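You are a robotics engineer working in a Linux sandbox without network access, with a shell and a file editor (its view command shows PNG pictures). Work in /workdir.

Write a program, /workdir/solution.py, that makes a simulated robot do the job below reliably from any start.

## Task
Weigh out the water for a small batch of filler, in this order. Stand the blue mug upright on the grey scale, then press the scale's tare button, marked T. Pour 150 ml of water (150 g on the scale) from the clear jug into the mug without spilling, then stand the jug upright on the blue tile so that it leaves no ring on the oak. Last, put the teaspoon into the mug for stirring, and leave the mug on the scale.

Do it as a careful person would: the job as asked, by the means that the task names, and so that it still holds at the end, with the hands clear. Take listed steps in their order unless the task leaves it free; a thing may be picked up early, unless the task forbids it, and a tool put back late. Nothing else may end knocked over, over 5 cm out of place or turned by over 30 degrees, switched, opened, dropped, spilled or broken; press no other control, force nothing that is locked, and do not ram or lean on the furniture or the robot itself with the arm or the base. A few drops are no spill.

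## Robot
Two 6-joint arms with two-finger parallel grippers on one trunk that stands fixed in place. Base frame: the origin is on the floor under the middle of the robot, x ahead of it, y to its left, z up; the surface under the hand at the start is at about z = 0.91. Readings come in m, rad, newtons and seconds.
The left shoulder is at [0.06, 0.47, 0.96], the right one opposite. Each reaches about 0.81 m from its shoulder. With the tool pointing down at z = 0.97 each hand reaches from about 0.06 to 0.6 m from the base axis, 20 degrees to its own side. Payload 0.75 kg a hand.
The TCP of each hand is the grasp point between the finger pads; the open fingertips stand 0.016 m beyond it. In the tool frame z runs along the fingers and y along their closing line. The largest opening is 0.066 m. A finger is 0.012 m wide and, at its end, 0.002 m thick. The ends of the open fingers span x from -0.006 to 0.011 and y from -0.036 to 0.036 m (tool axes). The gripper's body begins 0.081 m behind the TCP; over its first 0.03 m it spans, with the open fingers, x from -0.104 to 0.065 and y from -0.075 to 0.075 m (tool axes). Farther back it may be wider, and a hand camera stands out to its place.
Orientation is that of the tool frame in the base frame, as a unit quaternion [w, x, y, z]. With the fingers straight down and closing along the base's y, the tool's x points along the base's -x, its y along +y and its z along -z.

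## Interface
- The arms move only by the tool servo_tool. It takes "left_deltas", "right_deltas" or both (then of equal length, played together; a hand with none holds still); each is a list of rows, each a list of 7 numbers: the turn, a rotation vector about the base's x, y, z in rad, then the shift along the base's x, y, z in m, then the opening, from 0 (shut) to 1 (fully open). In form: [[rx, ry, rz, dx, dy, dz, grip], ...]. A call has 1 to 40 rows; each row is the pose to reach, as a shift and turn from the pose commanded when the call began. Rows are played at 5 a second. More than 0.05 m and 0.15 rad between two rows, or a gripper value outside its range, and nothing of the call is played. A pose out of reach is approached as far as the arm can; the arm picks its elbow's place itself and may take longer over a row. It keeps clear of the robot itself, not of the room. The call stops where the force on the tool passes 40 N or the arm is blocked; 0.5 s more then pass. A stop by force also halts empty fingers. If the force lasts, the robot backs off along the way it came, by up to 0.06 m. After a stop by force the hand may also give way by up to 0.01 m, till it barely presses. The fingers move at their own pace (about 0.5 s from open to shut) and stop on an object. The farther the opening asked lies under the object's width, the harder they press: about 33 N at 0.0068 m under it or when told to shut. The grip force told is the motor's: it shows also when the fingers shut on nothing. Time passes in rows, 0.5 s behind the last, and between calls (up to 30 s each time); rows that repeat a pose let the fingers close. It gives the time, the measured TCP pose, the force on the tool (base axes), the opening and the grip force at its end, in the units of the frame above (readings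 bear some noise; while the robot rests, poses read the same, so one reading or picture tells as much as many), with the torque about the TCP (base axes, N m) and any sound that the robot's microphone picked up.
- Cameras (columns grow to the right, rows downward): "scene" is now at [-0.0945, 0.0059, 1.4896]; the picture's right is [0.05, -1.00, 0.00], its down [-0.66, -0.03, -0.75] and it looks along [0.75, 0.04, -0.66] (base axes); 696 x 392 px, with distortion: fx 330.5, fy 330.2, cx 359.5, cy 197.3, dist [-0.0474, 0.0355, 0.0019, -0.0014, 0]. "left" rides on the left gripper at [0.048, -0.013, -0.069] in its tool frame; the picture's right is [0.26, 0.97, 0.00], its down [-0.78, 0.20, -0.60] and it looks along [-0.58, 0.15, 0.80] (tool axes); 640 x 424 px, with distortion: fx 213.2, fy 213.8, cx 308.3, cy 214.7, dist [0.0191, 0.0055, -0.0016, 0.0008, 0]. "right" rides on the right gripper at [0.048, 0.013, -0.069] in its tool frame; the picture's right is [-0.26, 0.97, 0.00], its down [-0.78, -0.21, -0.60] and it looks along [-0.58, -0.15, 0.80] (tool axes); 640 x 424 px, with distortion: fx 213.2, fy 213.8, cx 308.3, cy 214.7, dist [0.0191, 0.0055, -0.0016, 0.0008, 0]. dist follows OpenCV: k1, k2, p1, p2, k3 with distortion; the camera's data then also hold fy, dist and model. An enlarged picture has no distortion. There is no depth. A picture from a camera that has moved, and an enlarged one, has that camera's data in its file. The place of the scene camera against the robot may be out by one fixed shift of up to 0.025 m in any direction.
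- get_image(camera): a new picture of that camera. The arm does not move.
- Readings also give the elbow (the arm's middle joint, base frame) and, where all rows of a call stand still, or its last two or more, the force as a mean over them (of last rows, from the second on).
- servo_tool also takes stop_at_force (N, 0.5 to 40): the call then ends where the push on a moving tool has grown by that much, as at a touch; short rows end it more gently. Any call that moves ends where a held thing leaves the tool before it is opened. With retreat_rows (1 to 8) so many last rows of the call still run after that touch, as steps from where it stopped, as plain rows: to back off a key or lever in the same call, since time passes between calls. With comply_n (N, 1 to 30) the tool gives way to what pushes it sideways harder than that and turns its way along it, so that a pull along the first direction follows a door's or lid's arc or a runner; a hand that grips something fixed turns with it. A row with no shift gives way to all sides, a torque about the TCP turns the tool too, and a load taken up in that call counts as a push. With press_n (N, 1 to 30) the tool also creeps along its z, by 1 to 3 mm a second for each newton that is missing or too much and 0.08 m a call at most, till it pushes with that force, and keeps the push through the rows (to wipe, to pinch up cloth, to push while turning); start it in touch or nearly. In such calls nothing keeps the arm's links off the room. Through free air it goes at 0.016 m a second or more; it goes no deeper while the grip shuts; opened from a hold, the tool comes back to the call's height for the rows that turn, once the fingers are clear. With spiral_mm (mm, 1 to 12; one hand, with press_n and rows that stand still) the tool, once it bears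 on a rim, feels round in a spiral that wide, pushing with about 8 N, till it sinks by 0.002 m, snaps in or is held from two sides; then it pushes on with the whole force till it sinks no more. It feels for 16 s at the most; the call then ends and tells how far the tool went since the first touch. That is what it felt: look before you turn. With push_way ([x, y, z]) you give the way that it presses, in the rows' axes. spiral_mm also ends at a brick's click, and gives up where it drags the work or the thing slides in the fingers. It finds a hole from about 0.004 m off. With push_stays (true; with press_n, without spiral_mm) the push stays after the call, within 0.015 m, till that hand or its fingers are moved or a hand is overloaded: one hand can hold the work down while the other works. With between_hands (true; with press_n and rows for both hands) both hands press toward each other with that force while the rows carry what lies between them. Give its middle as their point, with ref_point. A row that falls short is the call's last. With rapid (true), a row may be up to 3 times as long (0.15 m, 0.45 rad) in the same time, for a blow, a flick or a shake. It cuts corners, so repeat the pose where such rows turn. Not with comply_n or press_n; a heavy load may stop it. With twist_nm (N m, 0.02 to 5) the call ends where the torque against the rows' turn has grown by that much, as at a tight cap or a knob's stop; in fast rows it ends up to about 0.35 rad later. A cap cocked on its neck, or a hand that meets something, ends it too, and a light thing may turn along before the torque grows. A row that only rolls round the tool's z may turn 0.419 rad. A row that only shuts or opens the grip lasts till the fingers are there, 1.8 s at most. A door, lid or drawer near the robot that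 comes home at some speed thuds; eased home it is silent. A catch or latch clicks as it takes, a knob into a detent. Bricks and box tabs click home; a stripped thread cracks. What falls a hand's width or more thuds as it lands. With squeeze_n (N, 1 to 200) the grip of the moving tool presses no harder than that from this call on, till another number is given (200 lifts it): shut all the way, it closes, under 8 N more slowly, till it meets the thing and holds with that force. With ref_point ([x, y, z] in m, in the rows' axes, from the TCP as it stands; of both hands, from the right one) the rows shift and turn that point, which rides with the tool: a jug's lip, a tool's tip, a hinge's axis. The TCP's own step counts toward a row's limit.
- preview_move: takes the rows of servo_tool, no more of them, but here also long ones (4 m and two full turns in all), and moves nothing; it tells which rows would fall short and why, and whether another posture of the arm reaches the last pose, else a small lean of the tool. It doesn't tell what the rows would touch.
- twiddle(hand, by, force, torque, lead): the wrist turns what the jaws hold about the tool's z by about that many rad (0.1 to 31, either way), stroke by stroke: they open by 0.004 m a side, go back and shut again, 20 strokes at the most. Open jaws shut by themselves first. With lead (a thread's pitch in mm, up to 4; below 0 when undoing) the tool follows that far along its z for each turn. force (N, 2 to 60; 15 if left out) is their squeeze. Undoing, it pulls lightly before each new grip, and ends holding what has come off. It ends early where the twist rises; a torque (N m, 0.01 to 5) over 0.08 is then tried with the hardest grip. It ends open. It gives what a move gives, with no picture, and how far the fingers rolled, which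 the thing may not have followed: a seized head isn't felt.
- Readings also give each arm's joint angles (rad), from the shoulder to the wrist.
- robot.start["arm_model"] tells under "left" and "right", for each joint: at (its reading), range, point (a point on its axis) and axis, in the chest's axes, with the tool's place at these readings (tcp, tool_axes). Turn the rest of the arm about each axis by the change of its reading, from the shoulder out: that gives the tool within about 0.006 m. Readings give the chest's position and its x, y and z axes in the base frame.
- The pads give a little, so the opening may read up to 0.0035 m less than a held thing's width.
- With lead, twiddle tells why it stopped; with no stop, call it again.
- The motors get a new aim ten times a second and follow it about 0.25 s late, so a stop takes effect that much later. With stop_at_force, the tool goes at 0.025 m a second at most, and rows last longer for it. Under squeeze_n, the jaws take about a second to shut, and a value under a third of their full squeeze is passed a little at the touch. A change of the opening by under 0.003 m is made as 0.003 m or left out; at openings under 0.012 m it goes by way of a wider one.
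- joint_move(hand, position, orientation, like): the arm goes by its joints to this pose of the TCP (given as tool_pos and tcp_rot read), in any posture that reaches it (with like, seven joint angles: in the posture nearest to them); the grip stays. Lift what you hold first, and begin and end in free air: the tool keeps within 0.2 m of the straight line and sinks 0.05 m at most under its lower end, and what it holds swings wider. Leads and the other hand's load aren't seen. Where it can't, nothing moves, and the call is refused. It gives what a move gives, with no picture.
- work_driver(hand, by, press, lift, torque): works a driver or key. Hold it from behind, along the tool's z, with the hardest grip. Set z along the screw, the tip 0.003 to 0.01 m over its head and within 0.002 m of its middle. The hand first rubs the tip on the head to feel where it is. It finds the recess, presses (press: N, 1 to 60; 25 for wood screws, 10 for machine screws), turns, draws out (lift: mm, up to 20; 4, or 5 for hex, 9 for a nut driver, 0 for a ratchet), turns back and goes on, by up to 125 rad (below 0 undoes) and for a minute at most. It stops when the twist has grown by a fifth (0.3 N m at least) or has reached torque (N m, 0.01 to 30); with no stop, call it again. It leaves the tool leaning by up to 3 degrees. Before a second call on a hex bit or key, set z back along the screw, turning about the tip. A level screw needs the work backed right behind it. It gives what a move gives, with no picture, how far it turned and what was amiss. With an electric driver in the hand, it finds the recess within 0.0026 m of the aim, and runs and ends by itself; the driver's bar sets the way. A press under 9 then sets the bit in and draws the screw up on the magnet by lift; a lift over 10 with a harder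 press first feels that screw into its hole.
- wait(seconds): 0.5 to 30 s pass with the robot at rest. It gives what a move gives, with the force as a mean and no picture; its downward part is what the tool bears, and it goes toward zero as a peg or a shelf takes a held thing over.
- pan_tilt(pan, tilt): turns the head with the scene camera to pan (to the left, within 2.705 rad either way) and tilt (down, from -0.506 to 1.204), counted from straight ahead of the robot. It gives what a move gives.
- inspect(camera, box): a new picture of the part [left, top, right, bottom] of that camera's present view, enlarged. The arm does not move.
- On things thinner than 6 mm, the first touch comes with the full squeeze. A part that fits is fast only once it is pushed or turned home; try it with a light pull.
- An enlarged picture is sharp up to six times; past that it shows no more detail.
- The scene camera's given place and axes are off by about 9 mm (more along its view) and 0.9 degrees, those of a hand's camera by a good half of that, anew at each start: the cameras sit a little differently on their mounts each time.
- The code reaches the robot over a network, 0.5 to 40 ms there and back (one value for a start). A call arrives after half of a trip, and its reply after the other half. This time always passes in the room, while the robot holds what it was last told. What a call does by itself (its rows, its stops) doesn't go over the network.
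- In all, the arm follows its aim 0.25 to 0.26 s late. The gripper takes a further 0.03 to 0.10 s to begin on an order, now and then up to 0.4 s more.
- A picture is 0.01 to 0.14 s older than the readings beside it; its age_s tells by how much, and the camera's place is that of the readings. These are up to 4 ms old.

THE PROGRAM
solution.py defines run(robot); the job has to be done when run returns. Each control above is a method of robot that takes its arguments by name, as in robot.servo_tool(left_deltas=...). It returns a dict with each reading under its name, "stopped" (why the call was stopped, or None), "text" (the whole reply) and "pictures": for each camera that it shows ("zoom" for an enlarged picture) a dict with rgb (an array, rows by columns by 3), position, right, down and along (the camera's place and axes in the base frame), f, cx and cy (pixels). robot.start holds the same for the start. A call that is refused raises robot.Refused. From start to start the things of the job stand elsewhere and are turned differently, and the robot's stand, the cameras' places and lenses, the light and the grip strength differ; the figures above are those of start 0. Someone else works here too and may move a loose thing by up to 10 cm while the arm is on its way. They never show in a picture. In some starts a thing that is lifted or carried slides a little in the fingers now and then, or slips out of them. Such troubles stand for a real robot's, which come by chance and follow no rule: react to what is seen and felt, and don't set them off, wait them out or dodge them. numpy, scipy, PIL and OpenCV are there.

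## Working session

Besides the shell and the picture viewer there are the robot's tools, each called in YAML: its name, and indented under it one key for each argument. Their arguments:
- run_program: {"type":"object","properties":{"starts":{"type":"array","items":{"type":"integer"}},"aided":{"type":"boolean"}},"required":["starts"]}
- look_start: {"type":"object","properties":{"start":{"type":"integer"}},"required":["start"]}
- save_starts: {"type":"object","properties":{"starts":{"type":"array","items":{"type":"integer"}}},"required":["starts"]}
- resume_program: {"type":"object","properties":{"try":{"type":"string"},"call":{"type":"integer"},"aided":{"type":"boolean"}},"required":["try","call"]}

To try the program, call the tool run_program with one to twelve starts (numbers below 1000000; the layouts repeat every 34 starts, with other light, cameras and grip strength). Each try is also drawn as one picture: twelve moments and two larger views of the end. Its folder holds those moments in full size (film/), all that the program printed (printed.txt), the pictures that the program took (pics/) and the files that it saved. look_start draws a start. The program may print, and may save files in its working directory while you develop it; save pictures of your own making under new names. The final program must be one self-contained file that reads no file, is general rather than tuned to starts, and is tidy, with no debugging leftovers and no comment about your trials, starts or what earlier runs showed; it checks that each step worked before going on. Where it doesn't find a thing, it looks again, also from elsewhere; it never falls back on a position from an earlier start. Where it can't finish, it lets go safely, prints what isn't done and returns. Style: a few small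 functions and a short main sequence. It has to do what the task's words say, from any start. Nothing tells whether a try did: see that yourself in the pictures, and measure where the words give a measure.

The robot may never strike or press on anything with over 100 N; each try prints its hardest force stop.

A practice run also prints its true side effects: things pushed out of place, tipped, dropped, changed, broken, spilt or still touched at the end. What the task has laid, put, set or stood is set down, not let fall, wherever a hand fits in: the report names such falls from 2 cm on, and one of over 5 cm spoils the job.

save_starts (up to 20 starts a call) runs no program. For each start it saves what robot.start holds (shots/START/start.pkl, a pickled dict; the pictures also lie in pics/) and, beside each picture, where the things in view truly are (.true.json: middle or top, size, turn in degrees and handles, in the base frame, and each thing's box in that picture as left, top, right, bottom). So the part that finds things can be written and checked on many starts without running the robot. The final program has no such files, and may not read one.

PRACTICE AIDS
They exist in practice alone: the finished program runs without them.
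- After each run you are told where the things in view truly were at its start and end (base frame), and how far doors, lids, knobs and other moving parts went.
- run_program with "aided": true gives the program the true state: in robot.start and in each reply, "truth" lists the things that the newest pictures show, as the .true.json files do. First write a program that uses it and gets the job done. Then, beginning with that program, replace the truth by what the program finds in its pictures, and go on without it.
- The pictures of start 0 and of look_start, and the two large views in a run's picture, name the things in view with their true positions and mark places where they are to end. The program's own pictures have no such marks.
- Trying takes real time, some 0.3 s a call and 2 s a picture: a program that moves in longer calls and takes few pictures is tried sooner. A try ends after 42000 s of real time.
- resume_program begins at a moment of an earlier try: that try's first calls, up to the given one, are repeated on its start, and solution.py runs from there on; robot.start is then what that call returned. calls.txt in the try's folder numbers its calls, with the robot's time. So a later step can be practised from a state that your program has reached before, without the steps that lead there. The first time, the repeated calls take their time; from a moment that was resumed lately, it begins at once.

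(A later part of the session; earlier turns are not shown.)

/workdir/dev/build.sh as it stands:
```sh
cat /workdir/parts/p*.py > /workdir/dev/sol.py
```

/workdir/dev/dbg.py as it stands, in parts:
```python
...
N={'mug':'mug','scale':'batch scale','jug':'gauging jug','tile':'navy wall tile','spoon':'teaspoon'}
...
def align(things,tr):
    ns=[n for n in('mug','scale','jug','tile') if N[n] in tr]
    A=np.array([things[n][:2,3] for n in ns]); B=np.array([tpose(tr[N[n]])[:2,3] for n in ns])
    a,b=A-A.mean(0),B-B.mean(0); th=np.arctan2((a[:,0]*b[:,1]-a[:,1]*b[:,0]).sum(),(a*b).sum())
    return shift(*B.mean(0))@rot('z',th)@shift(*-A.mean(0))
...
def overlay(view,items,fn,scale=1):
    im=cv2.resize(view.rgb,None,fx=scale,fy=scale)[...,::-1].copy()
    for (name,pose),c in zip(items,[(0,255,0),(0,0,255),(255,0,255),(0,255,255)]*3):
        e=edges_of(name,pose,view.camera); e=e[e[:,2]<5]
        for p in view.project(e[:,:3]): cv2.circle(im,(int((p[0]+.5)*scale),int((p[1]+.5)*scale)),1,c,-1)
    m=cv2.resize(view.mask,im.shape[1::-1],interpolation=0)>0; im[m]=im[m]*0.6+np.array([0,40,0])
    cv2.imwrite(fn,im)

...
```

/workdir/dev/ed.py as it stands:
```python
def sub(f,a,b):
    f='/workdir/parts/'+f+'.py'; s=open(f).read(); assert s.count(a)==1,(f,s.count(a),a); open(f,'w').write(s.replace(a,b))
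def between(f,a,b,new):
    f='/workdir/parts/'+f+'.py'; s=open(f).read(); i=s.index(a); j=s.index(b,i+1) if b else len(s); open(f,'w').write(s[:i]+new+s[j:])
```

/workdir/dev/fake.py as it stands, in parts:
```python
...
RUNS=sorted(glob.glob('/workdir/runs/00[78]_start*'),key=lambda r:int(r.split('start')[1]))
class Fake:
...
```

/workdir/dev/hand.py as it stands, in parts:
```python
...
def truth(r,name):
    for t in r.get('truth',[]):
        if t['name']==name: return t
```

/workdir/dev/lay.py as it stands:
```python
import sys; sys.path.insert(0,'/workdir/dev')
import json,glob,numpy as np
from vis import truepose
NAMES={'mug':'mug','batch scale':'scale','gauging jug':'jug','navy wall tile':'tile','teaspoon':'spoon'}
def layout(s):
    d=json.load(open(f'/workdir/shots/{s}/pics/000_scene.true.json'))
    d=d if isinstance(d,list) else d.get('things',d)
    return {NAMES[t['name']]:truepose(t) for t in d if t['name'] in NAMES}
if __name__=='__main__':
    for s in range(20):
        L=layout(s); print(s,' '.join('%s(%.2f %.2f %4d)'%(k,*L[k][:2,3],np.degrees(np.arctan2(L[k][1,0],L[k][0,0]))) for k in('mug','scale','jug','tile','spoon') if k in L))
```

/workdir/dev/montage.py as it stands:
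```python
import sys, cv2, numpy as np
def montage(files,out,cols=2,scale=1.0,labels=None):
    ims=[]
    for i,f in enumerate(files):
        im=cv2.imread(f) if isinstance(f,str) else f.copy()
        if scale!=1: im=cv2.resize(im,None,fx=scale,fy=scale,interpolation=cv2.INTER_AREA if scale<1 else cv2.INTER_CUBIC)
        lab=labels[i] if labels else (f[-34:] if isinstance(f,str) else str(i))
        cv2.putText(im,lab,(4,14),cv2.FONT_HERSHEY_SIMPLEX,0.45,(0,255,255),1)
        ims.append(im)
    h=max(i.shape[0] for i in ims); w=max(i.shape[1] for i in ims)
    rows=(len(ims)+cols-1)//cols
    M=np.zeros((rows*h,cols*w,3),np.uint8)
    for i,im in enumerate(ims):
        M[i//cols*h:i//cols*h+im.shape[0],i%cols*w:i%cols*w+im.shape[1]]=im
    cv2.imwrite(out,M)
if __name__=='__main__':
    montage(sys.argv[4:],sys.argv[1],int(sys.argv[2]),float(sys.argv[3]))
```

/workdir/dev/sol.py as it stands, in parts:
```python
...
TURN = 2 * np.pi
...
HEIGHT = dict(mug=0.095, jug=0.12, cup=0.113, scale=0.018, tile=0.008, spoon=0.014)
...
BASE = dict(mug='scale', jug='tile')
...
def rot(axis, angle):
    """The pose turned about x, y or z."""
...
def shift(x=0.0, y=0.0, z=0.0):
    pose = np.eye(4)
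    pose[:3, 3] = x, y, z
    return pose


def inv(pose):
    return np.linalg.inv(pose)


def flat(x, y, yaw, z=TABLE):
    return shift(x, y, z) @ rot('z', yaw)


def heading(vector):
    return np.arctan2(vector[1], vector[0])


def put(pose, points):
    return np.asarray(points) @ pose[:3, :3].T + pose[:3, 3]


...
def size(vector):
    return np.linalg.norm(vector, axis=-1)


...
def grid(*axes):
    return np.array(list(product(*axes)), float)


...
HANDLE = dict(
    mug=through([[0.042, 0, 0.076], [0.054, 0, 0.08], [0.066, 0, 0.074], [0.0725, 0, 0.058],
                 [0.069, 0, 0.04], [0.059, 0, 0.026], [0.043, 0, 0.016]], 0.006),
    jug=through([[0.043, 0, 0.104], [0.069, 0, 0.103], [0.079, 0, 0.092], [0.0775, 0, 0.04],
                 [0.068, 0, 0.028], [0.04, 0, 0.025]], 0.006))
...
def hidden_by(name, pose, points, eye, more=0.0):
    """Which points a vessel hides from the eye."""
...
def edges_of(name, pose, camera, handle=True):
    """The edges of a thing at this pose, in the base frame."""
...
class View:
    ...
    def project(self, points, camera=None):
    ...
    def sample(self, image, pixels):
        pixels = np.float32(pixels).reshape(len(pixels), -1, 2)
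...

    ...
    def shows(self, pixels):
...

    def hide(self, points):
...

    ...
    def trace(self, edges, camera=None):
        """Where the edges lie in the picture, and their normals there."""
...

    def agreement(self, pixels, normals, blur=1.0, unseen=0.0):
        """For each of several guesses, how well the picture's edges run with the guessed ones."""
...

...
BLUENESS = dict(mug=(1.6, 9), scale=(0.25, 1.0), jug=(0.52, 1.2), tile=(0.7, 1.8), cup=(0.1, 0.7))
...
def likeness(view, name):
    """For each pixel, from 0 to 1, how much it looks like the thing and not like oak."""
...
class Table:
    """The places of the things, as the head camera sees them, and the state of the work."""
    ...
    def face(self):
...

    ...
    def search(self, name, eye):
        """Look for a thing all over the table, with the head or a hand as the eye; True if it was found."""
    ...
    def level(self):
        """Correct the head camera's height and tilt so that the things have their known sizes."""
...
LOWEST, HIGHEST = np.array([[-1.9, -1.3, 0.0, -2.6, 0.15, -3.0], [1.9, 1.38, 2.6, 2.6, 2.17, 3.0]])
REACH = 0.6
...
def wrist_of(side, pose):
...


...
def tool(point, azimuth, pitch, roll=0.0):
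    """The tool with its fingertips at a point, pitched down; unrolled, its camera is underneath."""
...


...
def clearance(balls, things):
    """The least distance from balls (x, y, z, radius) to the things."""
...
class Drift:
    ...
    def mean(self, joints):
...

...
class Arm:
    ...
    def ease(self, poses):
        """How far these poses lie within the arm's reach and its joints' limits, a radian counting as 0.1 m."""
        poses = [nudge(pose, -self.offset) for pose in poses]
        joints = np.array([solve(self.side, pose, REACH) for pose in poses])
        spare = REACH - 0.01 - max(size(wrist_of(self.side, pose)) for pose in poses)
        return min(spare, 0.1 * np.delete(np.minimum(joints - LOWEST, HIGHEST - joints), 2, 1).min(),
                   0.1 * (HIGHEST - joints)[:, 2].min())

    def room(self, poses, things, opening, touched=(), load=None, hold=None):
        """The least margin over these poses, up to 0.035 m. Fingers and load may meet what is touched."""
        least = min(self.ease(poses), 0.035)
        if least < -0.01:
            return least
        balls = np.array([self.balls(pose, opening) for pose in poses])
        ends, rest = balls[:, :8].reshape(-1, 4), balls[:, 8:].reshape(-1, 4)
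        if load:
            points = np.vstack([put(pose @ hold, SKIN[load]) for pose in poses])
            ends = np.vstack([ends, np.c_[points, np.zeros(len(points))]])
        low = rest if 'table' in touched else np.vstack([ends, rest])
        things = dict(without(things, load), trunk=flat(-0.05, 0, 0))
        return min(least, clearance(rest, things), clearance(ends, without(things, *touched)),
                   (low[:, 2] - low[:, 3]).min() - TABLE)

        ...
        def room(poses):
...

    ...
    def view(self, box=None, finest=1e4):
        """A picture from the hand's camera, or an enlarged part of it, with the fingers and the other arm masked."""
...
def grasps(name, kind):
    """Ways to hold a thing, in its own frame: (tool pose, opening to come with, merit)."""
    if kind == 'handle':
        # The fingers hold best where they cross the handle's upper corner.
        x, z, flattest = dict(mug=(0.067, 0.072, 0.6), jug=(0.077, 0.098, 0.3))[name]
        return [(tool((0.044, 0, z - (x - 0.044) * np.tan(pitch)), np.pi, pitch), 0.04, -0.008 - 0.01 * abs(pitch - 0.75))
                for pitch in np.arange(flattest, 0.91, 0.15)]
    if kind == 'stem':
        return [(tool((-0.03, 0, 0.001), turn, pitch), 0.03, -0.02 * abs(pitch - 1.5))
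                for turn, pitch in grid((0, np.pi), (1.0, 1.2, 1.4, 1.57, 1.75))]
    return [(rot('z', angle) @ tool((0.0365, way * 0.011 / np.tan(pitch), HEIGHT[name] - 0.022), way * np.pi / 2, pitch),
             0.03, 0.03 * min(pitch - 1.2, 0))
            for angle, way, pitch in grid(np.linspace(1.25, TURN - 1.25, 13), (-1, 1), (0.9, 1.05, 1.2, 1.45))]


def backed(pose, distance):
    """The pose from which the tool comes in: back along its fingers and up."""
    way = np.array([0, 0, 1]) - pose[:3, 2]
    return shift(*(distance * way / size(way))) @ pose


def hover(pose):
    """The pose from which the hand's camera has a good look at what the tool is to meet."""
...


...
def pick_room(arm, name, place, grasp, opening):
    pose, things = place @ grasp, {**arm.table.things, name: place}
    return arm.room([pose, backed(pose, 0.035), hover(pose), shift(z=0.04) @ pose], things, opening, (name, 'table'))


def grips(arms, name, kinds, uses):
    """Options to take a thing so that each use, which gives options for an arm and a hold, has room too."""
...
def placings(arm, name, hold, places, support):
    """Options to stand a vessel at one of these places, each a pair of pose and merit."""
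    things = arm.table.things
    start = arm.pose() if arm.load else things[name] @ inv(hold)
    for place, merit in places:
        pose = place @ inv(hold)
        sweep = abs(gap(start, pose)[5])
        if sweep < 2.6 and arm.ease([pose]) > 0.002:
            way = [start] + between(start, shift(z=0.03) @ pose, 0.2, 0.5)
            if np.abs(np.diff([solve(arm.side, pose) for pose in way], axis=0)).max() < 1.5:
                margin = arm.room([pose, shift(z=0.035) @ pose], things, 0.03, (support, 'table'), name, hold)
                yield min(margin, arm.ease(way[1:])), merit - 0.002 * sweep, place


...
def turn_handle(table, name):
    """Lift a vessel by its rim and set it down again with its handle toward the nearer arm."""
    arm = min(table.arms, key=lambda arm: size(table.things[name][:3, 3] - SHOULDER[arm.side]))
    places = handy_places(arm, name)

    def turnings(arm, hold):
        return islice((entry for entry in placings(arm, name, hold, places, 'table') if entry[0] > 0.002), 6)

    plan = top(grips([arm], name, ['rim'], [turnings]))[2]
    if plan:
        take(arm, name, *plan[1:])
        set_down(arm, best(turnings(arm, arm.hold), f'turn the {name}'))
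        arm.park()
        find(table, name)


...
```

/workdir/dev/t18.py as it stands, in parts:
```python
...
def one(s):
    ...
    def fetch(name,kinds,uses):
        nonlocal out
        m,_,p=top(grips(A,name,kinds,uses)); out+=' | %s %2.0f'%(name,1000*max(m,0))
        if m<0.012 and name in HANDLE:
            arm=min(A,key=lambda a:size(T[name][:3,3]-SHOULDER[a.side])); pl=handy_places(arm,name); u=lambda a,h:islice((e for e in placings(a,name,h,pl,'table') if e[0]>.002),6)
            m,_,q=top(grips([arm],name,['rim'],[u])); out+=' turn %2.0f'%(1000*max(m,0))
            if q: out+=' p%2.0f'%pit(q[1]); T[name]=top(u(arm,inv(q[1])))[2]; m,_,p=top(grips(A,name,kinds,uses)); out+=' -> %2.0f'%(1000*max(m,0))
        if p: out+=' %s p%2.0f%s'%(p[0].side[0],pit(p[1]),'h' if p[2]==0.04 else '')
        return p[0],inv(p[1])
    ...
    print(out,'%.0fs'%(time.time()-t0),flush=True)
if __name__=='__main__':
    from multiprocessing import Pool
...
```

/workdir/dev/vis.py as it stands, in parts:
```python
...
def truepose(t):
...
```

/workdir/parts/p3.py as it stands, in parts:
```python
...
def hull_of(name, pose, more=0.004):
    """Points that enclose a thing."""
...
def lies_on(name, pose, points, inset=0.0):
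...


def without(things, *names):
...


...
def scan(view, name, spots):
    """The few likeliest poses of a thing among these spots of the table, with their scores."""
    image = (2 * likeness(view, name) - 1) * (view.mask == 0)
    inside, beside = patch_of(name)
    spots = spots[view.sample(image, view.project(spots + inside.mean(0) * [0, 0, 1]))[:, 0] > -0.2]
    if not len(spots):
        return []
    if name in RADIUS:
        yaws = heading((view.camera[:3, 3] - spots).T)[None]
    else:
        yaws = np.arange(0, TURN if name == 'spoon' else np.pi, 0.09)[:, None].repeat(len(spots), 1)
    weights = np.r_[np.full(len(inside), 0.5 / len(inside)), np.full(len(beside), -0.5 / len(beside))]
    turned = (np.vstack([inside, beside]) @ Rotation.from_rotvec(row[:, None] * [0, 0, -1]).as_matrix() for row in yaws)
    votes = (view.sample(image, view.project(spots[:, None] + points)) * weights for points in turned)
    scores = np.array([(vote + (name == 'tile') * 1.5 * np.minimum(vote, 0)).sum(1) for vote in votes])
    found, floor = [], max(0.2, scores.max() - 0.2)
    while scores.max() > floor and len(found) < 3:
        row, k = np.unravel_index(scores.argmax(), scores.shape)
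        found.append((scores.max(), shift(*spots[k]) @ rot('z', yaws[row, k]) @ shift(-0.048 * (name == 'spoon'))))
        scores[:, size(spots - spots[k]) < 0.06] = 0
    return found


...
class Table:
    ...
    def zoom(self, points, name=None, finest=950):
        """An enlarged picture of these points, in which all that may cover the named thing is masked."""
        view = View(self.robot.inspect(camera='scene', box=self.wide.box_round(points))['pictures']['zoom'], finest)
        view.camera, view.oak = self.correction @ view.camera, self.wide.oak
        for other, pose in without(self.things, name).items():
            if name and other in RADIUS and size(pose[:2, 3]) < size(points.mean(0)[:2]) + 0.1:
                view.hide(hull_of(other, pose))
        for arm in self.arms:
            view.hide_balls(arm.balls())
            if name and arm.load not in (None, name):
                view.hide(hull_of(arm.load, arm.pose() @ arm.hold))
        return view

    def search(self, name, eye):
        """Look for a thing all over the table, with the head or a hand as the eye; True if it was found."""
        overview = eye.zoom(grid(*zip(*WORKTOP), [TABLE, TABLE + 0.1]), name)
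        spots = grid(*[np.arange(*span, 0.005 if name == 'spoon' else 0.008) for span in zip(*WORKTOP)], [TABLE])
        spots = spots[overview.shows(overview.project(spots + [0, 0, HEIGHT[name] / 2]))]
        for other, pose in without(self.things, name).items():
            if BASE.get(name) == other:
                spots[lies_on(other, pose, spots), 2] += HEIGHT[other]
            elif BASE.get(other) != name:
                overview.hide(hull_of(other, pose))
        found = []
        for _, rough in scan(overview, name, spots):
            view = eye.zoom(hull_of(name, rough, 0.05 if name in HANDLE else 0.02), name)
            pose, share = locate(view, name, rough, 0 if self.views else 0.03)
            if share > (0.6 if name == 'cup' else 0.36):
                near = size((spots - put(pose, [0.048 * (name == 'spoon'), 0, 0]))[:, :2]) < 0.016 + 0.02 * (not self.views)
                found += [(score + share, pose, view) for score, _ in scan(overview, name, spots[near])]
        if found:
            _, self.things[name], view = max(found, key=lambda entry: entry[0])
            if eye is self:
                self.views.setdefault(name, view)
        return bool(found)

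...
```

```bash
cd /workdir && python - <<'E'
import sys; sys.path.insert(0,'dev')
from ed import *
sub('p3','''    spots = spots[view.sample(image, view.project(spots + inside.mean(0) * [0, 0, 1]))[:, 0] > -0.2]
    if not len(spots):''','''    if len(spots):
        spots = spots[view.sample(image, view.project(spots + inside.mean(0) * [0, 0, 1]))[:, 0] > -0.2]
    if not len(spots):''')
E
sh dev/build.sh; python dev/t11.py | grep -E "^(3|4|7|16) |NOT"; ls runs/*/spin_*.pkl | wc -l; grep -h "spin" runs/02[2-6]*/log.txt | head -50
```

```text
4  sc[0.61](14 114 9) mu[0.54](58 110 10) ju[0.59 0.23](-42 92 12) ti[0.85 0.44 0.46](-30 -317 42) cu[0.84 0.85](194 -68) sp[0.58 0.16 0.39](1 80 10) 1.9
16  sc[0.81](25 45 -1) mu[0.67](18 43 50) ju[0.53](32 51 -1) ti[0.71 0.44 0.51](-75 -139 -71) cu[0.85 0.84](143 187) sp[0.77 0.48 0.26](19 47 -3) 1.9
56
   -- spin mug (473 -313 910 y163 t0) (473 -313 910 y163 t0)
   -- spin jug (420 188 910 y-170 t0) (420 188 910 y-170 t0)
   -- spin mug (562 -231 910 y-174 t0) (562 -231 910 y-174 t0)
   -- spin jug (435 320 910 y104 t0) (435 320 910 y104 t0)
   -- spin mug (487 -226 910 y-143 t0) (487 -226 910 y-143 t0)
   -- spin jug (434 193 910 y-123 t0) (434 193 910 y-123 t0)
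   -- spin jug (434 192 910 y173 t0) (434 192 910 y173 t0)
   -- spin mug (761 -349 910 y-57 t0) (761 -349 910 y-62 t0)
   -- spin mug (700 -393 910 y-111 t0) (700 -393 910 y-116 t0)
   -- spin jug (520 109 910 y156 t0) (520 109 910 y156 t0)
   -- spin jug (523 107 910 y170 t0) (523 107 910 y170 t0)
   -- spin jug (526 108 910 y170 t0) (526 108 910 y170 t0)
   -- spin jug (528 106 910 y170 t0) (528 106 910 y170 t0)
   -- spin mug (417 -122 910 y2 t0) (417 -122 910 y2 t0)
   -- spin mug (362 -179 910 y-5 t0) (362 -179 910 y-3 t0)
   -- spin mug (362 -176 910 y-110 t0) (362 -176 910 y-115 t0)
   -- spin jug (441 363 910 y121 t0) (441 363 910 y121 t0)
   -- spin mug (487 -226 910 y-143 t0) (487 -226 910 y-143 t0)
   -- spin jug (434 193 910 y-124 t0) (434 193 910 y-124 t0)
   -- spin jug (430 191 910 y173 t0) (430 191 910 y173 t0)
   -- spin mug (610 -248 910 y90 t0) (610 -248 910 y90 t0)
   -- spin mug (612 -245 910 y160 t0) (612 -245 910 y160 t0)
   -- spin jug (538 316 910 y154 t0) (538 316 910 y154 t0)
   -- spin jug (538 319 910 y136 t0) (538 319 910 y136 t0)
   -- spin jug (537 322 910 y136 t0) (537 322 910 y136 t0)
   -- spin jug (534 324 910 y135 t0) (534 324 910 y135 t0)
   -- spin jug (531 322 910 y134 t0) (531 322 910 y134 t0)
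   -- spin mug (395 -185 910 y-173 t0) (395 -185 910 y-170 t0)
   -- spin jug (550 199 910 y-132 t0) (550 199 910 y-132 t0)
   -- spin jug (551 199 910 y180 t0) (551 199 910 y180 t0)
   -- spin mug (328 -190 910 y-24 t0) (328 -190 910 y-40 t0)
   -- spin mug (328 -190 910 y-37 t0) (328 -190 910 y-47 t0)
   -- spin mug (327 -187 910 y-90 t0) (327 -187 910 y108 t0)
   -- spin mug (327 -187 910 y114 t0) (327 -187 910 y109 t0)
   -- spin jug (284 330 910 y-46 t0) (284 330 910 y-46 t0)
   -- spin jug (292 295 910 y91 t0) (292 295 910 y91 t0)
   -- spin mug (483 -274 910 y-43 t0) (483 -274 910 y-43 t0)
   -- spin jug (406 171 910 y154 t0) (406 171 910 y154 t0)
   -- spin mug (492 -177 910 y86 t0) (492 -177 910 y86 t0)
   -- spin mug (492 -174 910 y-175 t0) (492 -174 910 y-177 t0)
   -- spin mug (442 -162 910 y-169 t0) (442 -162 910 y-173 t0)
   -- spin mug (473 -313 910 y163 t0) (473 -313 910 y163 t0)
   -- spin mug (472 -312 910 y162 t0) (472 -312 910 y162 t0)
   -- spin mug (473 -310 910 y162 t0) (473 -310 910 y162 t0)
   -- spin mug (471 -310 910 y164 t0) (471 -310 910 y164 t0)
   -- spin mug (543 -265 910 y160 t0) (543 -265 910 y160 t0)
   -- spin mug (546 -266 910 y162 t0) (546 -266 910 y162 t0)
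   -- spin mug (545 -266 910 y162 t0) (545 -266 910 y162 t0)
   -- spin mug (545 -266 910 y161 t0) (545 -266 910 y148 t0)
   -- spin mug (542 -264 910 y161 t0) (542 -264 910 y139 t0)
```

```bash
cd /workdir && cat > dev/t31.py <<'E'
import sys; sys.path.insert(0,'/workdir/dev')
from fake import *
import dbg, sol
from sol import *
from montage import montage
ims=[]
for run in sys.argv[1:]:
    F=Fake('/workdir/runs/'+run); t=Table(F); t.face()
    for name in('scale','mug','jug'):
        t.search(name,t)
        if name=='scale': t.level()
    sc=sol.scan; loc=sol.locate
    def scan(v,n,sp):
        r=sc(v,n,sp); print(len(sp),[(round(float(s),2),(1000*p[:2,3]).astype(int)) for s,p in r])
        if len(sp)>1000:
            im=(2*likeness(v,n)-1)*(v.mask==0); f='/tmp/o%d.png'%len(ims); cv2.imwrite(f,np.uint8(127+127*im)); ims.append(f)
        return r
    def locate(v,n,p,*a):
        r=loc(v,n,p,*a); f='/tmp/o%d.png'%len(ims); dbg.overlay(v,[(n,p),(n,r[0])],f,1); ims.append(f); print(r[1]); return r
    sol.scan=scan; sol.locate=locate
    t.search('tile',t); sol.scan=sc; sol.locate=loc
montage(ims,'dev/m1.png',2,0.9)
E
python dev/t31.py 007_start4 008_start16
```

```text
11099 [(0.43, array([736, 344])), (0.3, array([632,  88])), (0.3, array([680, -87]))]
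0.8461538461538461
0 []
0.43859649122807015
13 [(0.25, array([696,  72]))]
0.45614035087719296
13 [(0.27, array([680, -79]))]
11253 [(0.46, array([616, 192])), (0.3, array([600, -87])), (0.3, array([480,  32]))]
0.7073170731707317
0 []
0.43859649122807015
13 [(0.28, array([592, -79]))]
0.5087719298245614
13 [(0.3, array([488,  32]))]
```

View /workdir/dev/m1.png

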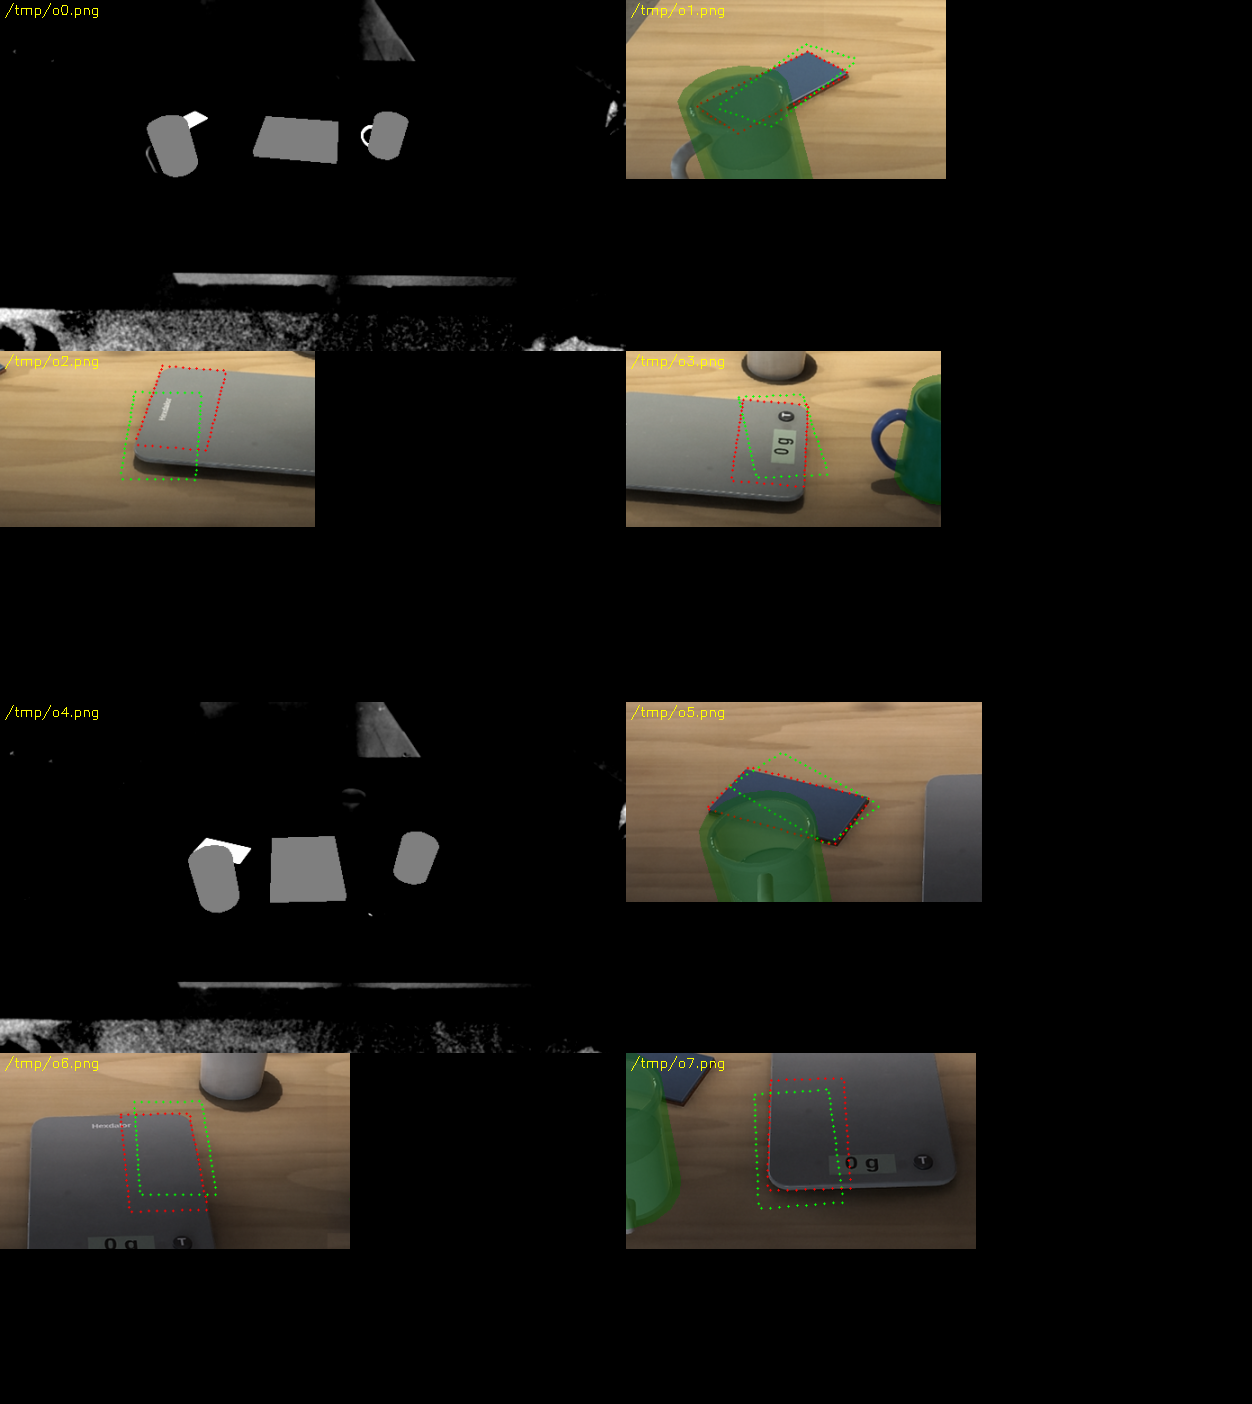

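```bash
cd /workdir && python - <<'E'
import sys; sys.path.insert(0,'dev')
from ed import *
between('p3','''        for other, pose in without(self.things, name).items():
            if BASE.get(name) == other:''','''        if found:
''','''        rivals = {other: pose for other, pose in without(self.things, name).items()
                  if BASE.get(name) != other and BASE.get(other) != name}
        for other, pose in rivals.items():
            overview.hide(hull_of(other, pose))
        if BASE.get(name) in self.things:
            spots[lies_on(BASE[name], self.things[BASE[name]], spots), 2] += HEIGHT[BASE[name]]
        found = []
        for score, rough in scan(overview, name, spots):
            view = eye.zoom(hull_of(name, rough, 0.05 if name in HANDLE else 0.02), name)
            pose, share = locate(view, name, rough, 0 if self.views else 0.03)
            if share > (0.6 if name == 'cup' else 0.36) and clearance(np.r_[pose[:3, 3], 0.01][None], rivals) > 0:
                found.append((score + share, pose, view))
''')
sub('p3','''    if len(spots):
        spots = spots[view.sample(image, view.project(spots + inside.mean(0) * [0, 0, 1]))[:, 0] > -0.2]
''','''    if len(spots):
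        spots = spots[view.sample(image, view.project(spots + inside.mean(0) * [0, 0, 1]))[:, 0] > -0.2]
''')
E
cat dev/ed.py; sed -n '/def search/,/def update/p' parts/p3.py; sh dev/build.sh; python dev/t11.py | cut -c1-200 | grep -E "^(4|13|16) |NOT"
```

```text
def sub(f,a,b):
    f='/workdir/parts/'+f+'.py'; s=open(f).read(); assert s.count(a)==1,(f,s.count(a),a); open(f,'w').write(s.replace(a,b))
def between(f,a,b,new):
    f='/workdir/parts/'+f+'.py'; s=open(f).read(); i=s.index(a); j=s.index(b,i+1) if b else len(s); open(f,'w').write(s[:i]+new+s[j:])
    def search(self, name, eye):
        """Look for a thing all over the table, with the head or a hand as the eye; True if it was found."""
        overview = eye.zoom(grid(*zip(*WORKTOP), [TABLE, TABLE + 0.1]), name)
        spots = grid(*[np.arange(*span, 0.005 if name == 'spoon' else 0.008) for span in zip(*WORKTOP)], [TABLE])
        spots = spots[overview.shows(overview.project(spots + [0, 0, HEIGHT[name] / 2]))]
        rivals = {other: pose for other, pose in without(self.things, name).items()
                  if BASE.get(name) != other and BASE.get(other) != name}
        for other, pose in rivals.items():
            overview.hide(hull_of(other, pose))
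        if BASE.get(name) in self.things:
            spots[lies_on(BASE[name], self.things[BASE[name]], spots), 2] += HEIGHT[BASE[name]]
        found = []
        for score, rough in scan(overview, name, spots):
            view = eye.zoom(hull_of(name, rough, 0.05 if name in HANDLE else 0.02), name)
            pose, share = locate(view, name, rough, 0 if self.views else 0.03)
            if share > (0.6 if name == 'cup' else 0.36) and clearance(np.r_[pose[:3, 3], 0.01][None], rivals) > 0:
                found.append((score + share, pose, view))
        if found:
            _, self.things[name], view = max(found, key=lambda entry: entry[0])
            if eye is self:
                self.views.setdefault(name, view)
        return bool(found)

    def update(self, name):
4  sc[0.61](-0 -2 -1) mu[0.54](0 -2 0) ju[0.59 0.23](-1 2 2) ti[0.85 0.44 0.46](1 2 -0) cu[0.84 0.85](194 -67) sp[0.58 0.42 0.31](-2 0 -0) 2.0
13  sc[0.60](-2 -0 -1) mu[0.69](1 -1 -1) ju[0.64](-0 1 -0) ti[0.78 0.29 0.18](1 1 -0) cu[0.90 0.86](173 -129) sp[0.79 0.29](-2 -2 0) 2.0
16  sc[0.81](-1 -0 0) mu[0.67](1 -3 51) ju[0.53](1 3 1) ti[0.71 0.44 0.51](-1 1 -1) cu[0.85 0.84](143 186) sp[0.77 0.25 0.11](-1 -4 -1) 2.0
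```

```bash
cd /workdir && python dev/lay.py; python dev/t18.py
```

```text
0 mug(0.47 -0.31  163) scale(0.54 -0.04  100) jug(0.41 0.19 -172) tile(0.63 0.23   17) spoon(0.32 -0.02  156)
1 mug(0.73 -0.33  -58) scale(0.65 -0.11  -82) jug(0.49 0.12  154) tile(0.74 0.16  -83) spoon(0.44 -0.23 -125)
2 mug(0.40 -0.12    1) scale(0.54 0.10 -172) jug(0.42 0.36  119) tile(0.63 0.31 -140) spoon(0.28 0.07  -68)
3 mug(0.50 -0.20 -142) scale(0.58 0.01  -90) jug(0.44 0.21 -123) tile(0.68 0.25  -96) spoon(0.34 -0.09  -54)
4 mug(0.60 -0.26   90) scale(0.65 -0.01   -6) jug(0.53 0.30  152) tile(0.72 0.35  -38) spoon(0.45 0.07  -69)
5 mug(0.41 -0.19 -171) scale(0.58 0.01  -90) jug(0.55 0.20 -129) tile(0.66 0.34 -172) spoon(0.36 -0.05   51)
6 mug(0.33 -0.17  173) scale(0.46 0.10  -90) jug(0.28 0.34  -46) tile(0.54 0.27 -170) spoon(0.30 0.10   76)
7 mug(0.47 -0.26  -44) scale(0.54 -0.00  -89) jug(0.39 0.18  155) tile(0.60 0.27   38) spoon(0.34 0.04   97)
8 mug(0.49 -0.19   86) scale(0.63 0.01  -90) jug(0.45 0.17   52) tile(0.67 0.28  -18) spoon(0.39 -0.03   78)
9 mug(0.55 -0.10    1) scale(0.56 0.09 -158) jug(0.38 0.36   88) tile(0.68 0.33   -4) spoon(0.32 0.06  145)
10 mug(0.54 -0.22 -173) scale(0.54 -0.03  -77) jug(0.41 0.32  105) tile(0.58 0.35   73) spoon(0.31 0.04  175)
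11 mug(0.49 -0.15 -171) scale(0.57 0.04  106) jug(0.37 0.24   55) tile(0.69 0.28  -87) spoon(0.34 -0.00  123)
12 mug(0.56 -0.24 -139) scale(0.58 -0.03  163) jug(0.42 0.33  134) tile(0.76 0.26    1) spoon(0.41 -0.07  118)
13 mug(0.60 -0.35   26) scale(0.54 -0.10    6) jug(0.49 0.18  -31) tile(0.68 0.16 -180) spoon(0.39 -0.17  112)
14 mug(0.38 -0.22 -115) scale(0.53 -0.04    8) jug(0.33 0.15  150) tile(0.61 0.27   88) spoon(0.38 -0.08  -96)
15 mug(0.46 -0.36   90) scale(0.44 -0.09    6) jug(0.34 0.15  -51) tile(0.64 0.17  151) spoon(0.29 -0.16   87)
16 mug(0.52 -0.29  -45) scale(0.54 -0.02  -88) jug(0.43 0.18 -168) tile(0.61 0.21   71) spoon(0.36 -0.22   73)
17 mug(0.66 -0.36   56) scale(0.61 -0.10  -90) jug(0.45 0.09 -165) tile(0.76 0.18  162) spoon(0.45 -0.26 -100)
18 mug(0.61 -0.31  135) scale(0.64 0.05  -20) jug(0.44 0.28   83) tile(0.75 0.33   23) spoon(0.42 0.10   56)
19 mug(0.46 -0.43  116) scale(0.54 -0.17 -104) jug(0.35 0.07   -9) tile(0.64 0.01   -8) spoon(0.33 -0.35  100)
 1 | mug  0 turn  0 FAIL 0s
 0 | mug 35 r p43h | tare 12 l p45 | jug 27 l p43h lip 1.6 34 38 LOOK | spoon  5 r p80 p 4 3s
 2 | mug  0 turn 35 p69 -> 29 r p34h | tare 35 l p74 | jug 34 l p43h lip -1.6 34 79  | spoon 24 l p80 p17 4s
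 3 | mug 31 r p52h | tare 31 r p60 | jug  2 turn 35 p69 -> 34 l p34h lip 1.6 34 80  | spoon 18 r p90 p 7 3s
 4 | mug  0 turn 35 p60 -> 35 r p34h | tare 14 r p37 | jug  8 turn 35 p69 -> 34 l p34h lip 1.6 34 79  | spoon 18 l p80 p 3 3s
 5 | mug 33 r p43h | tare 35 r p60 | jug  0 turn 34 p60 -> 33 l p34h lip 1.6 33 80  | spoon 20 r p80 p10 2s
 7 | mug 17 r p52 | tare 35 r p60 | jug 34 l p43h lip -1.6 34 80  | spoon 26 r p69 p21 3s
 8 | mug  0 turn 35 p69 -> 30 r p34h | tare 24 r p60 | jug  0 turn 35 p69 -> 33 l p34h lip 1.6 33 80  | spoon 11 r p69 p 7 3s
 6 | mug  0 turn 35 p69 -> 35 r p34h | tare 34 l p74 | jug  0 turn 35 p69 -> 33 l p43h lip 1.6 33 80  | spoon 24 l p80 p17 7s
10 | mug 35 r p52h | tare 35 r p67 | jug 34 l p43h lip 1.6 34 80  | spoon 14 l p80 p 4 2s
 9 | mug  0 turn 33 p52 -> 35 r p43h | tare 35 l p82 | jug 34 l p43h lip -1.6 35 79  | spoon 14 l p80 p 4 3s
11 | mug 35 r p43h | tare 35 l p45 | jug 26 l p52h lip 1.6 34 34 LOOK | spoon 23 r p69 p 7 2s
12 | mug 35 r p52h | tare 35 l p52 | jug 19 l p17h lip -1.6 21 78  | spoon 11 r p80 p10 2s
14 | mug 35 r p52h | tare 35 r p52 | jug 34 l p43h lip 1.6 34 80  | spoon 16 l p57 p19 3s
13 | mug 33 r p52 | tare 35 r p60 | jug  0 turn 31 p69 -> 34 l p34h lip 1.6 34 79  | spoon 24 r p80 p17 5s
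16 | mug 31 r p52 | tare 35 r p60 | jug 25 l p43h lip -1.6 25 80  | spoon 24 r p80 p17 2s
17 | mug  0 turn 33 p52 -> 35 r p34h | tare 35 r p67 | jug  9 turn 34 p60 -> 24 l p17h lip 1.6 24 20 LOOK | spoon 21 r p80 p10 3s
15 | mug 35 r p69 | tare 35 r p60 | jug  0 turn 35 p83 -> 34 l p43h lip 1.6 34 80  | spoon 24 r p80 p17 8s
18 | mug 28 r p34h | tare 12 r p37 | jug 34 l p43h lip 1.6 34 45 LOOK | spoon 13 l p80 p 4 2s
19 | mug 35 r p60 | tare 35 r p74 | jug  0 turn 35 p69 -> 25 l p17h lip 1.6 25 79  | spoon 24 r p80 p17 4s
```

```bash
cd /workdir && python - <<'E'
import sys; sys.path.insert(0,'dev')
from ed import *
between('p5','''        spare = REACH - 0.01 - max(''','''    def room(''','''        spare = REACH - max(size(wrist_of(self.side, pose)) for pose in poses)
        limits = np.c_[np.delete(joints - LOWEST, 2, 1), HIGHEST - joints]
        return min(max(spare - 0.01, min(spare, spare / 3)), 0.1 * limits.min())

''')
sub('p6','hover(pose), shift(z=0.04) @ pose]','hover(pose), shift(z=0.028) @ pose]')
sub('p6','margin = arm.room([pose, shift(z=0.035) @ pose], things, 0.03','margin = arm.room([pose, shift(z=0.028) @ pose], things, 0.03')
sub('p6','(0.9, 1.05, 1.2, 1.45))]','(0.75, 0.9, 1.05, 1.2, 1.45))]')
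sub('p6','0.03, 0.03 * min(pitch - 1.2, 0))','0.03, -0.2 * min(pitch - 1.25, 0) ** 2)')
E
sh dev/build.sh; python dev/t18.py | sort -n
```

```text
 0 | mug 35 r p43h | tare 12 l p45 | jug 27 l p43h lip 1.6 34 38 LOOK | spoon  5 r p80 p 4 3s
 1 | mug  7 turn 15 p43 -> 34 r p34h | tare 27 r p67 | jug  6 turn 34 p60 ->  6 l p26h lip 1.6  6 75  | spoon 18 r p90 p 7 2s
 2 | mug 23 l p43 | tare 35 l p74 | jug 34 l p43h lip -1.6 34 79  | spoon 24 l p80 p17 4s
 3 | mug 31 r p52h | tare 31 r p60 | jug  4 turn 35 p83 -> 34 l p34h lip 1.6 34 80  | spoon 18 r p90 p 7 4s
 4 | mug  0 turn 32 p60 -> 35 r p34h | tare 14 r p37 | jug  8 turn 35 p69 -> 34 l p34h lip 1.6 34 79  | spoon 18 l p80 p 3 4s
 5 | mug 33 r p43h | tare 35 r p60 | jug  0 turn 34 p60 -> 33 l p34h lip 1.6 33 80  | spoon 20 r p80 p10 3s
 6 | mug  4 turn 35 p83 -> 35 r p43h | tare 34 l p74 | jug  0 turn 35 p83 -> 33 l p43h lip 1.6 33 80  | spoon 24 l p80 p17 8s
 7 | mug 20 r p52 | tare 35 r p60 | jug 34 l p43h lip -1.6 34 80  | spoon 26 r p69 p21 3s
 8 | mug  0 turn 35 p69 -> 30 r p34h | tare 24 r p60 | jug  0 turn 35 p69 -> 33 l p34h lip 1.6 33 80  | spoon 11 r p69 p 7 4s
 9 | mug  4 turn 29 p60 -> 35 r p43h | tare 35 l p82 | jug 34 l p43h lip -1.6 35 79  | spoon 14 l p80 p 4 4s
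10 | mug 35 r p52h | tare 35 r p67 | jug 34 l p43h lip 1.6 34 80  | spoon 14 l p80 p 4 2s
11 | mug 35 r p43h | tare 35 l p45 | jug 26 l p52h lip 1.6 34 34 LOOK | spoon 23 r p69 p 7 3s
12 | mug 35 r p52h | tare 35 l p52 | jug 19 l p17h lip -1.6 21 78  | spoon 11 r p80 p10 2s
13 | mug 33 r p52 | tare 35 r p60 | jug  0 turn 25 p69 -> 33 l p34h lip 1.6 34 79  | spoon 24 r p80 p17 5s
14 | mug 35 r p52h | tare 35 r p52 | jug 34 l p43h lip 1.6 34 80  | spoon 16 l p57 p19 3s
15 | mug 35 r p69 | tare 35 r p60 | jug  0 turn 35 p83 -> 34 l p43h lip 1.6 34 80  | spoon 24 r p80 p17 9s
16 | mug 33 r p52 | tare 35 r p60 | jug 25 l p43h lip -1.6 25 80  | spoon 24 r p80 p17 3s
17 | mug  2 turn 29 p60 -> 35 r p34h | tare 35 r p67 | jug  9 turn 34 p60 -> 24 l p17h lip 1.6 24 20 LOOK | spoon 21 r p80 p10 4s
18 | mug 28 r p34h | tare 12 r p37 | jug 34 l p43h lip 1.6 34 45 LOOK | spoon 13 l p80 p 4 3s
19 | mug 35 r p60 | tare 35 r p74 | jug  0 turn 35 p69 -> 25 l p17h lip 1.6 25 79  | spoon 24 r p80 p17 4s
```

```bash
cd /workdir && python - <<'E'
import sys; sys.path.insert(0,'dev')
from ed import *
between('p6','''    return [(rot('z', angle) @ tool((0.0365''','''

def backed''','''    return [(rot('z', angle) @ tool((0.0365, way * 0.011 / np.tan(pitch), HEIGHT[name] - 0.022), way * np.pi / 2, pitch),
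             0.03, -0.2 * min(pitch - 1.25, 0) ** 2)
            for angle, way, pitch in grid(np.linspace(1.25, TURN - 1.25, 13), (-1, 1),
                                          (0.9, 1.05, 1.2, 1.45) if kind == 'rim' else [0.75])]
''')
sub('p7',"grips([arm], name, ['rim'], [turnings])","grips([arm], name, ['rim', 'far rim'], [turnings])")
E
sed -i "s/grips(\[arm\],name,\['rim'\],\[u\])/grips([arm],name,['rim','far rim'],[u])/" dev/t18.py
sh dev/build.sh
cat > dev/t32.py <<'E'
import sys; sys.path.insert(0,'/workdir/dev')
from fake import *
import dbg, pickle, glob, os
from sol import *
from vis import truepose
np.set_printoptions(linewidth=220)
if not os.path.exists('/tmp/heads.pkl'):
    H=[]
    for run in RUNS:
        F=Fake(run); t=Table(F); t.face()
        for name in('scale','mug','jug','tile'):
            t.search(name,t)
            if name in('scale','tile'): t.level()
        A=dbg.align(t.things,F.truth)
        for n in('mug','jug'):
            P=t.things[n]; yaw=heading((inv(A)@truepose(F.truth[dbg.N[n]]))[:,0])
            H.append((F.name,[t.zoom(hull_of(n,P,0.05),n)],n,flat(*P[:2,3],yaw)))
    pickle.dump(H,open('/tmp/heads.pkl','wb'))
H=pickle.load(open('/tmp/heads.pkl','rb'))
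for f in sorted(glob.glob('/workdir/runs/*/spin_*.pkl')): H.append((f[14:-4],*pickle.load(open(f,'rb'))))
def terms(view,name,pose):
    poses=[pose@rot('z',t) for t in np.arange(0,TURN,0.05)]; eye=view.camera[:3,3]
    e=view.agreement(*view.trace(np.array([edges_of(name,p,view.camera) for p in poses])),1.2,0.15)
    points=np.vstack([put(p,HANDLE[name]) for p in poses]); pixels=view.project(points)
    blue=view.sample(view.colour,pixels)[:,0,1]-view.oak; sh=view.shows(pixels)
    paler=np.abs(blue*sh/max(np.percentile(blue*sh,90),BLUENESS[name][0])-0.57)<0.2
    seen=sh&~hidden_by(name,pose,points,eye,0.002)
    p=((2*paler-1)*seen).reshape(len(poses),-1).mean(1)/2*sh.mean()*(name=='mug')
    free=sh&~hidden_by(name,pose,points+0.2*(points-eye)/size(points-eye)[:,None],eye,0.004)
    b=((2*(blue>dict(mug=1.0,jug=0.3)[name])-1)*free).reshape(len(poses),-1).mean(1)
    return e,p,b
def deg(s): return int((np.degrees(s.argmax()*.05)+180)%360-180)
if __name__=='__main__':
  for tag,views,name,pose in H:
    T=np.array([terms(v,name,pose) for v in views]); e,p,b=T.sum(0)
    r=[deg(s) for s in (e+p,e,e+.15*b,e+.15*b+.3*p)]
    if max(map(abs,r))>12: print(tag,name,r,[[deg(x) for x in t] for t in T])
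E
python dev/t32.py
```

```text
6 mug [166, 0, 0, 166] [[0, 160, 0]]
9 mug [25, 148, 148, 25] [[148, 0, 0]]
16 mug [0, 177, 177, 0] [[177, 0, 0]]
19 jug [-19, -19, 0, 0] [[-19, 0, 0]]
024_start6/spin_37 mug [-16, -162, -162, -162] [[-162, 0, 0], [-162, -39, -168]]
024_start6/spin_55 mug [-10, -150, -150, -10] [[-150, 0, 0], [-150, -130, -148]]
024_start6/spin_92 mug [-162, -156, -156, -156] [[-156, -162, -162], [-145, 0, 0]]
025_start0/spin_373 mug [-13, -13, -13, -13] [[-13, -16, 0], [-13, -16, -10]]
025_start0/spin_419 mug [-21, -21, -21, -21] [[-21, -27, 0], [-21, -27, -21]]
```

```bash
cd /workdir && cat > dev/t33.py <<'E'
from t32 import *
from montage import montage
ims=[]
for tag,views,name,pose in H:
    if name=='mug' and (tag in('6','9','16','2','5','10','11') or '024_start6' in tag):
        for v in views:
            poses=[pose@rot('z',t) for t in np.arange(0,TURN,0.05)]
            E=np.array([edges_of(name,p,v.camera)[-2*len(HANDLE[name]):] for p in poses])
            e=v.agreement(*v.trace(E),1.2,0.0); vis=(E[...,2]<5).mean(1)
            print(tag,'%.2f at %d vis %.2f'%(e.max(),deg(e),vis[e.argmax()]),(100*e[::4]).astype(int))
            if tag in('6','9','16') or '37' in tag:
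                f='/tmp/o%d.png'%len(ims); c=v.project(put(pose,[0,0,.05])).astype(int); w=int(v.focal[0]*.1/size(v.camera[:3,3]-pose[:3,3]))
                im=np.pad(v.rgb,((w,w),(w,w),(0,0)))[c[1]:c[1]+2*w,c[0]:c[0]+2*w]; cv2.imwrite(f,cv2.resize(im[...,::-1],(330,330))); ims.append(f)
montage(ims,'m1.png',3,1)
E
cd dev; python t33.py
```

```text
2 0.11 at -170 vis 1.00 [  7   0  -2  -2  -1  -2   0  -5  -8  -9 -10  -5   0   7  -3  -1   8   1 -12 -10  -9  -2   3   0  -1   0   1   1   0   0   0   2]
5 0.42 at 0 vis 1.00 [ 42  12 -11 -13  -8  -2  -2   1  -2   0  -1   0   0   0   0   0   2   0   0  -2  -2  -2  -2  -7  -8 -12   0   6   0   2   5  16]
6 0.38 at 0 vis 1.00 [ 37  16  -8  -9  -4  -7   0  -1   0  -1   0   2   0  -1   1   3  -1   0   1   0  -5  -1  -5  -1  -9  -9 -10  -3   5  -5  -6  13]
9 0.21 at 148 vis 1.00 [  0   0   4   0  -2  -2  -2   1  -4   0  -7 -14   2  21   5   0   5  18   0 -18 -13  -8  -6   0  -1  -2   0   1   2   1   1   0]
10 0.46 at 0 vis 1.00 [ 45  13 -17 -12  -5  -4   1  -2  -1   0   1   0   1   2   1   2   2   0  -1  -6  -4  -6  -6  -9 -16 -20   0  21  11  10   9  18]
11 0.42 at 0 vis 1.00 [ 41  19 -13 -13  -5  -3  -3  -1   0   1   0   4   1   2   2   1   1   0   0  -1  -3  -2  -3  -5 -11 -13  -8  10  14   1   2   9]
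16 0.21 at 177 vis 1.00 [  5   0   0   1   1   1  -1  -2  -6  -7  -9  -8  -9 -13  -7  12  20   3   1  14  14  -8 -17  -8  -8  -2  -2  -4   0   0   1   2]
024_start6/spin_111 0.51 at 0 vis 1.00 [ 50  14   0   0 -11   0   0  -7 -13 -11  -9  -1  -2  -1   0   0   0  -1   0   2   1   1   0   1  -3  -6  -2  -8  -4 -13   4  11]
024_start6/spin_111 0.38 at 0 vis 1.00 [ 37  11   2  -6 -13 -13  -9  -2  -4  -7   0   5   6   0   0   0   0   0   0   0   6   2  -2  -3  -6  -7  -9  -9 -17  -3   4  12]
024_start6/spin_37 0.39 at -162 vis 1.00 [  2   1   1   0   0  -2  -4   0  -3  -3  -8  -7 -10  -1   6   3   0  12   5  -8  -9  -8  -7  -1  -1  -2  -5   0   0   0   0   3]
024_start6/spin_37 0.45 at -162 vis 1.00 [-2 -4 -7 -2  0 -3 -8 -6 -8 -6 -5 -8 -9 -8 -6  0 10 37  5  4 -1 -2 -3 -4 -1 -2 -5 -6 -3  0 -1 -1]
024_start6/spin_55 0.35 at -150 vis 1.00 [  0   2   3   0  -1   0  -1  -6   0  -2  -5  -8  -9  -8  -3   4   0  -3   9  10  -5 -13 -11 -10  -1  -4  -2  -3   0   2  -1   0]
024_start6/spin_55 0.09 at -150 vis 0.38 [ -3  -4  -6  -7 -10  -5  -2  -3   0  -1   1   0   0   0   0  -5   1  -1  -4   3  -3 -10 -12  -1   2  -1  -1  -1  -4  -4  -4  -2]
024_start6/spin_92 0.52 at -156 vis 1.00 [ -3   0   0   0   1   1   0   2   1   0   0  -3  -6  -5  -7 -12  -2   0  30  11   5  -5  -8  -4  -3  -8 -10  -7  -8   0   0   0]
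024_start6/spin_92 0.23 at -21 vis 1.00 [  3  18   6 -15 -16  -8 -12 -17 -17 -14  -5   6   6   0   0   0   0   0   0   7  12   4   0  -2   0  -1   0  -5  -3   0   8   4]
```

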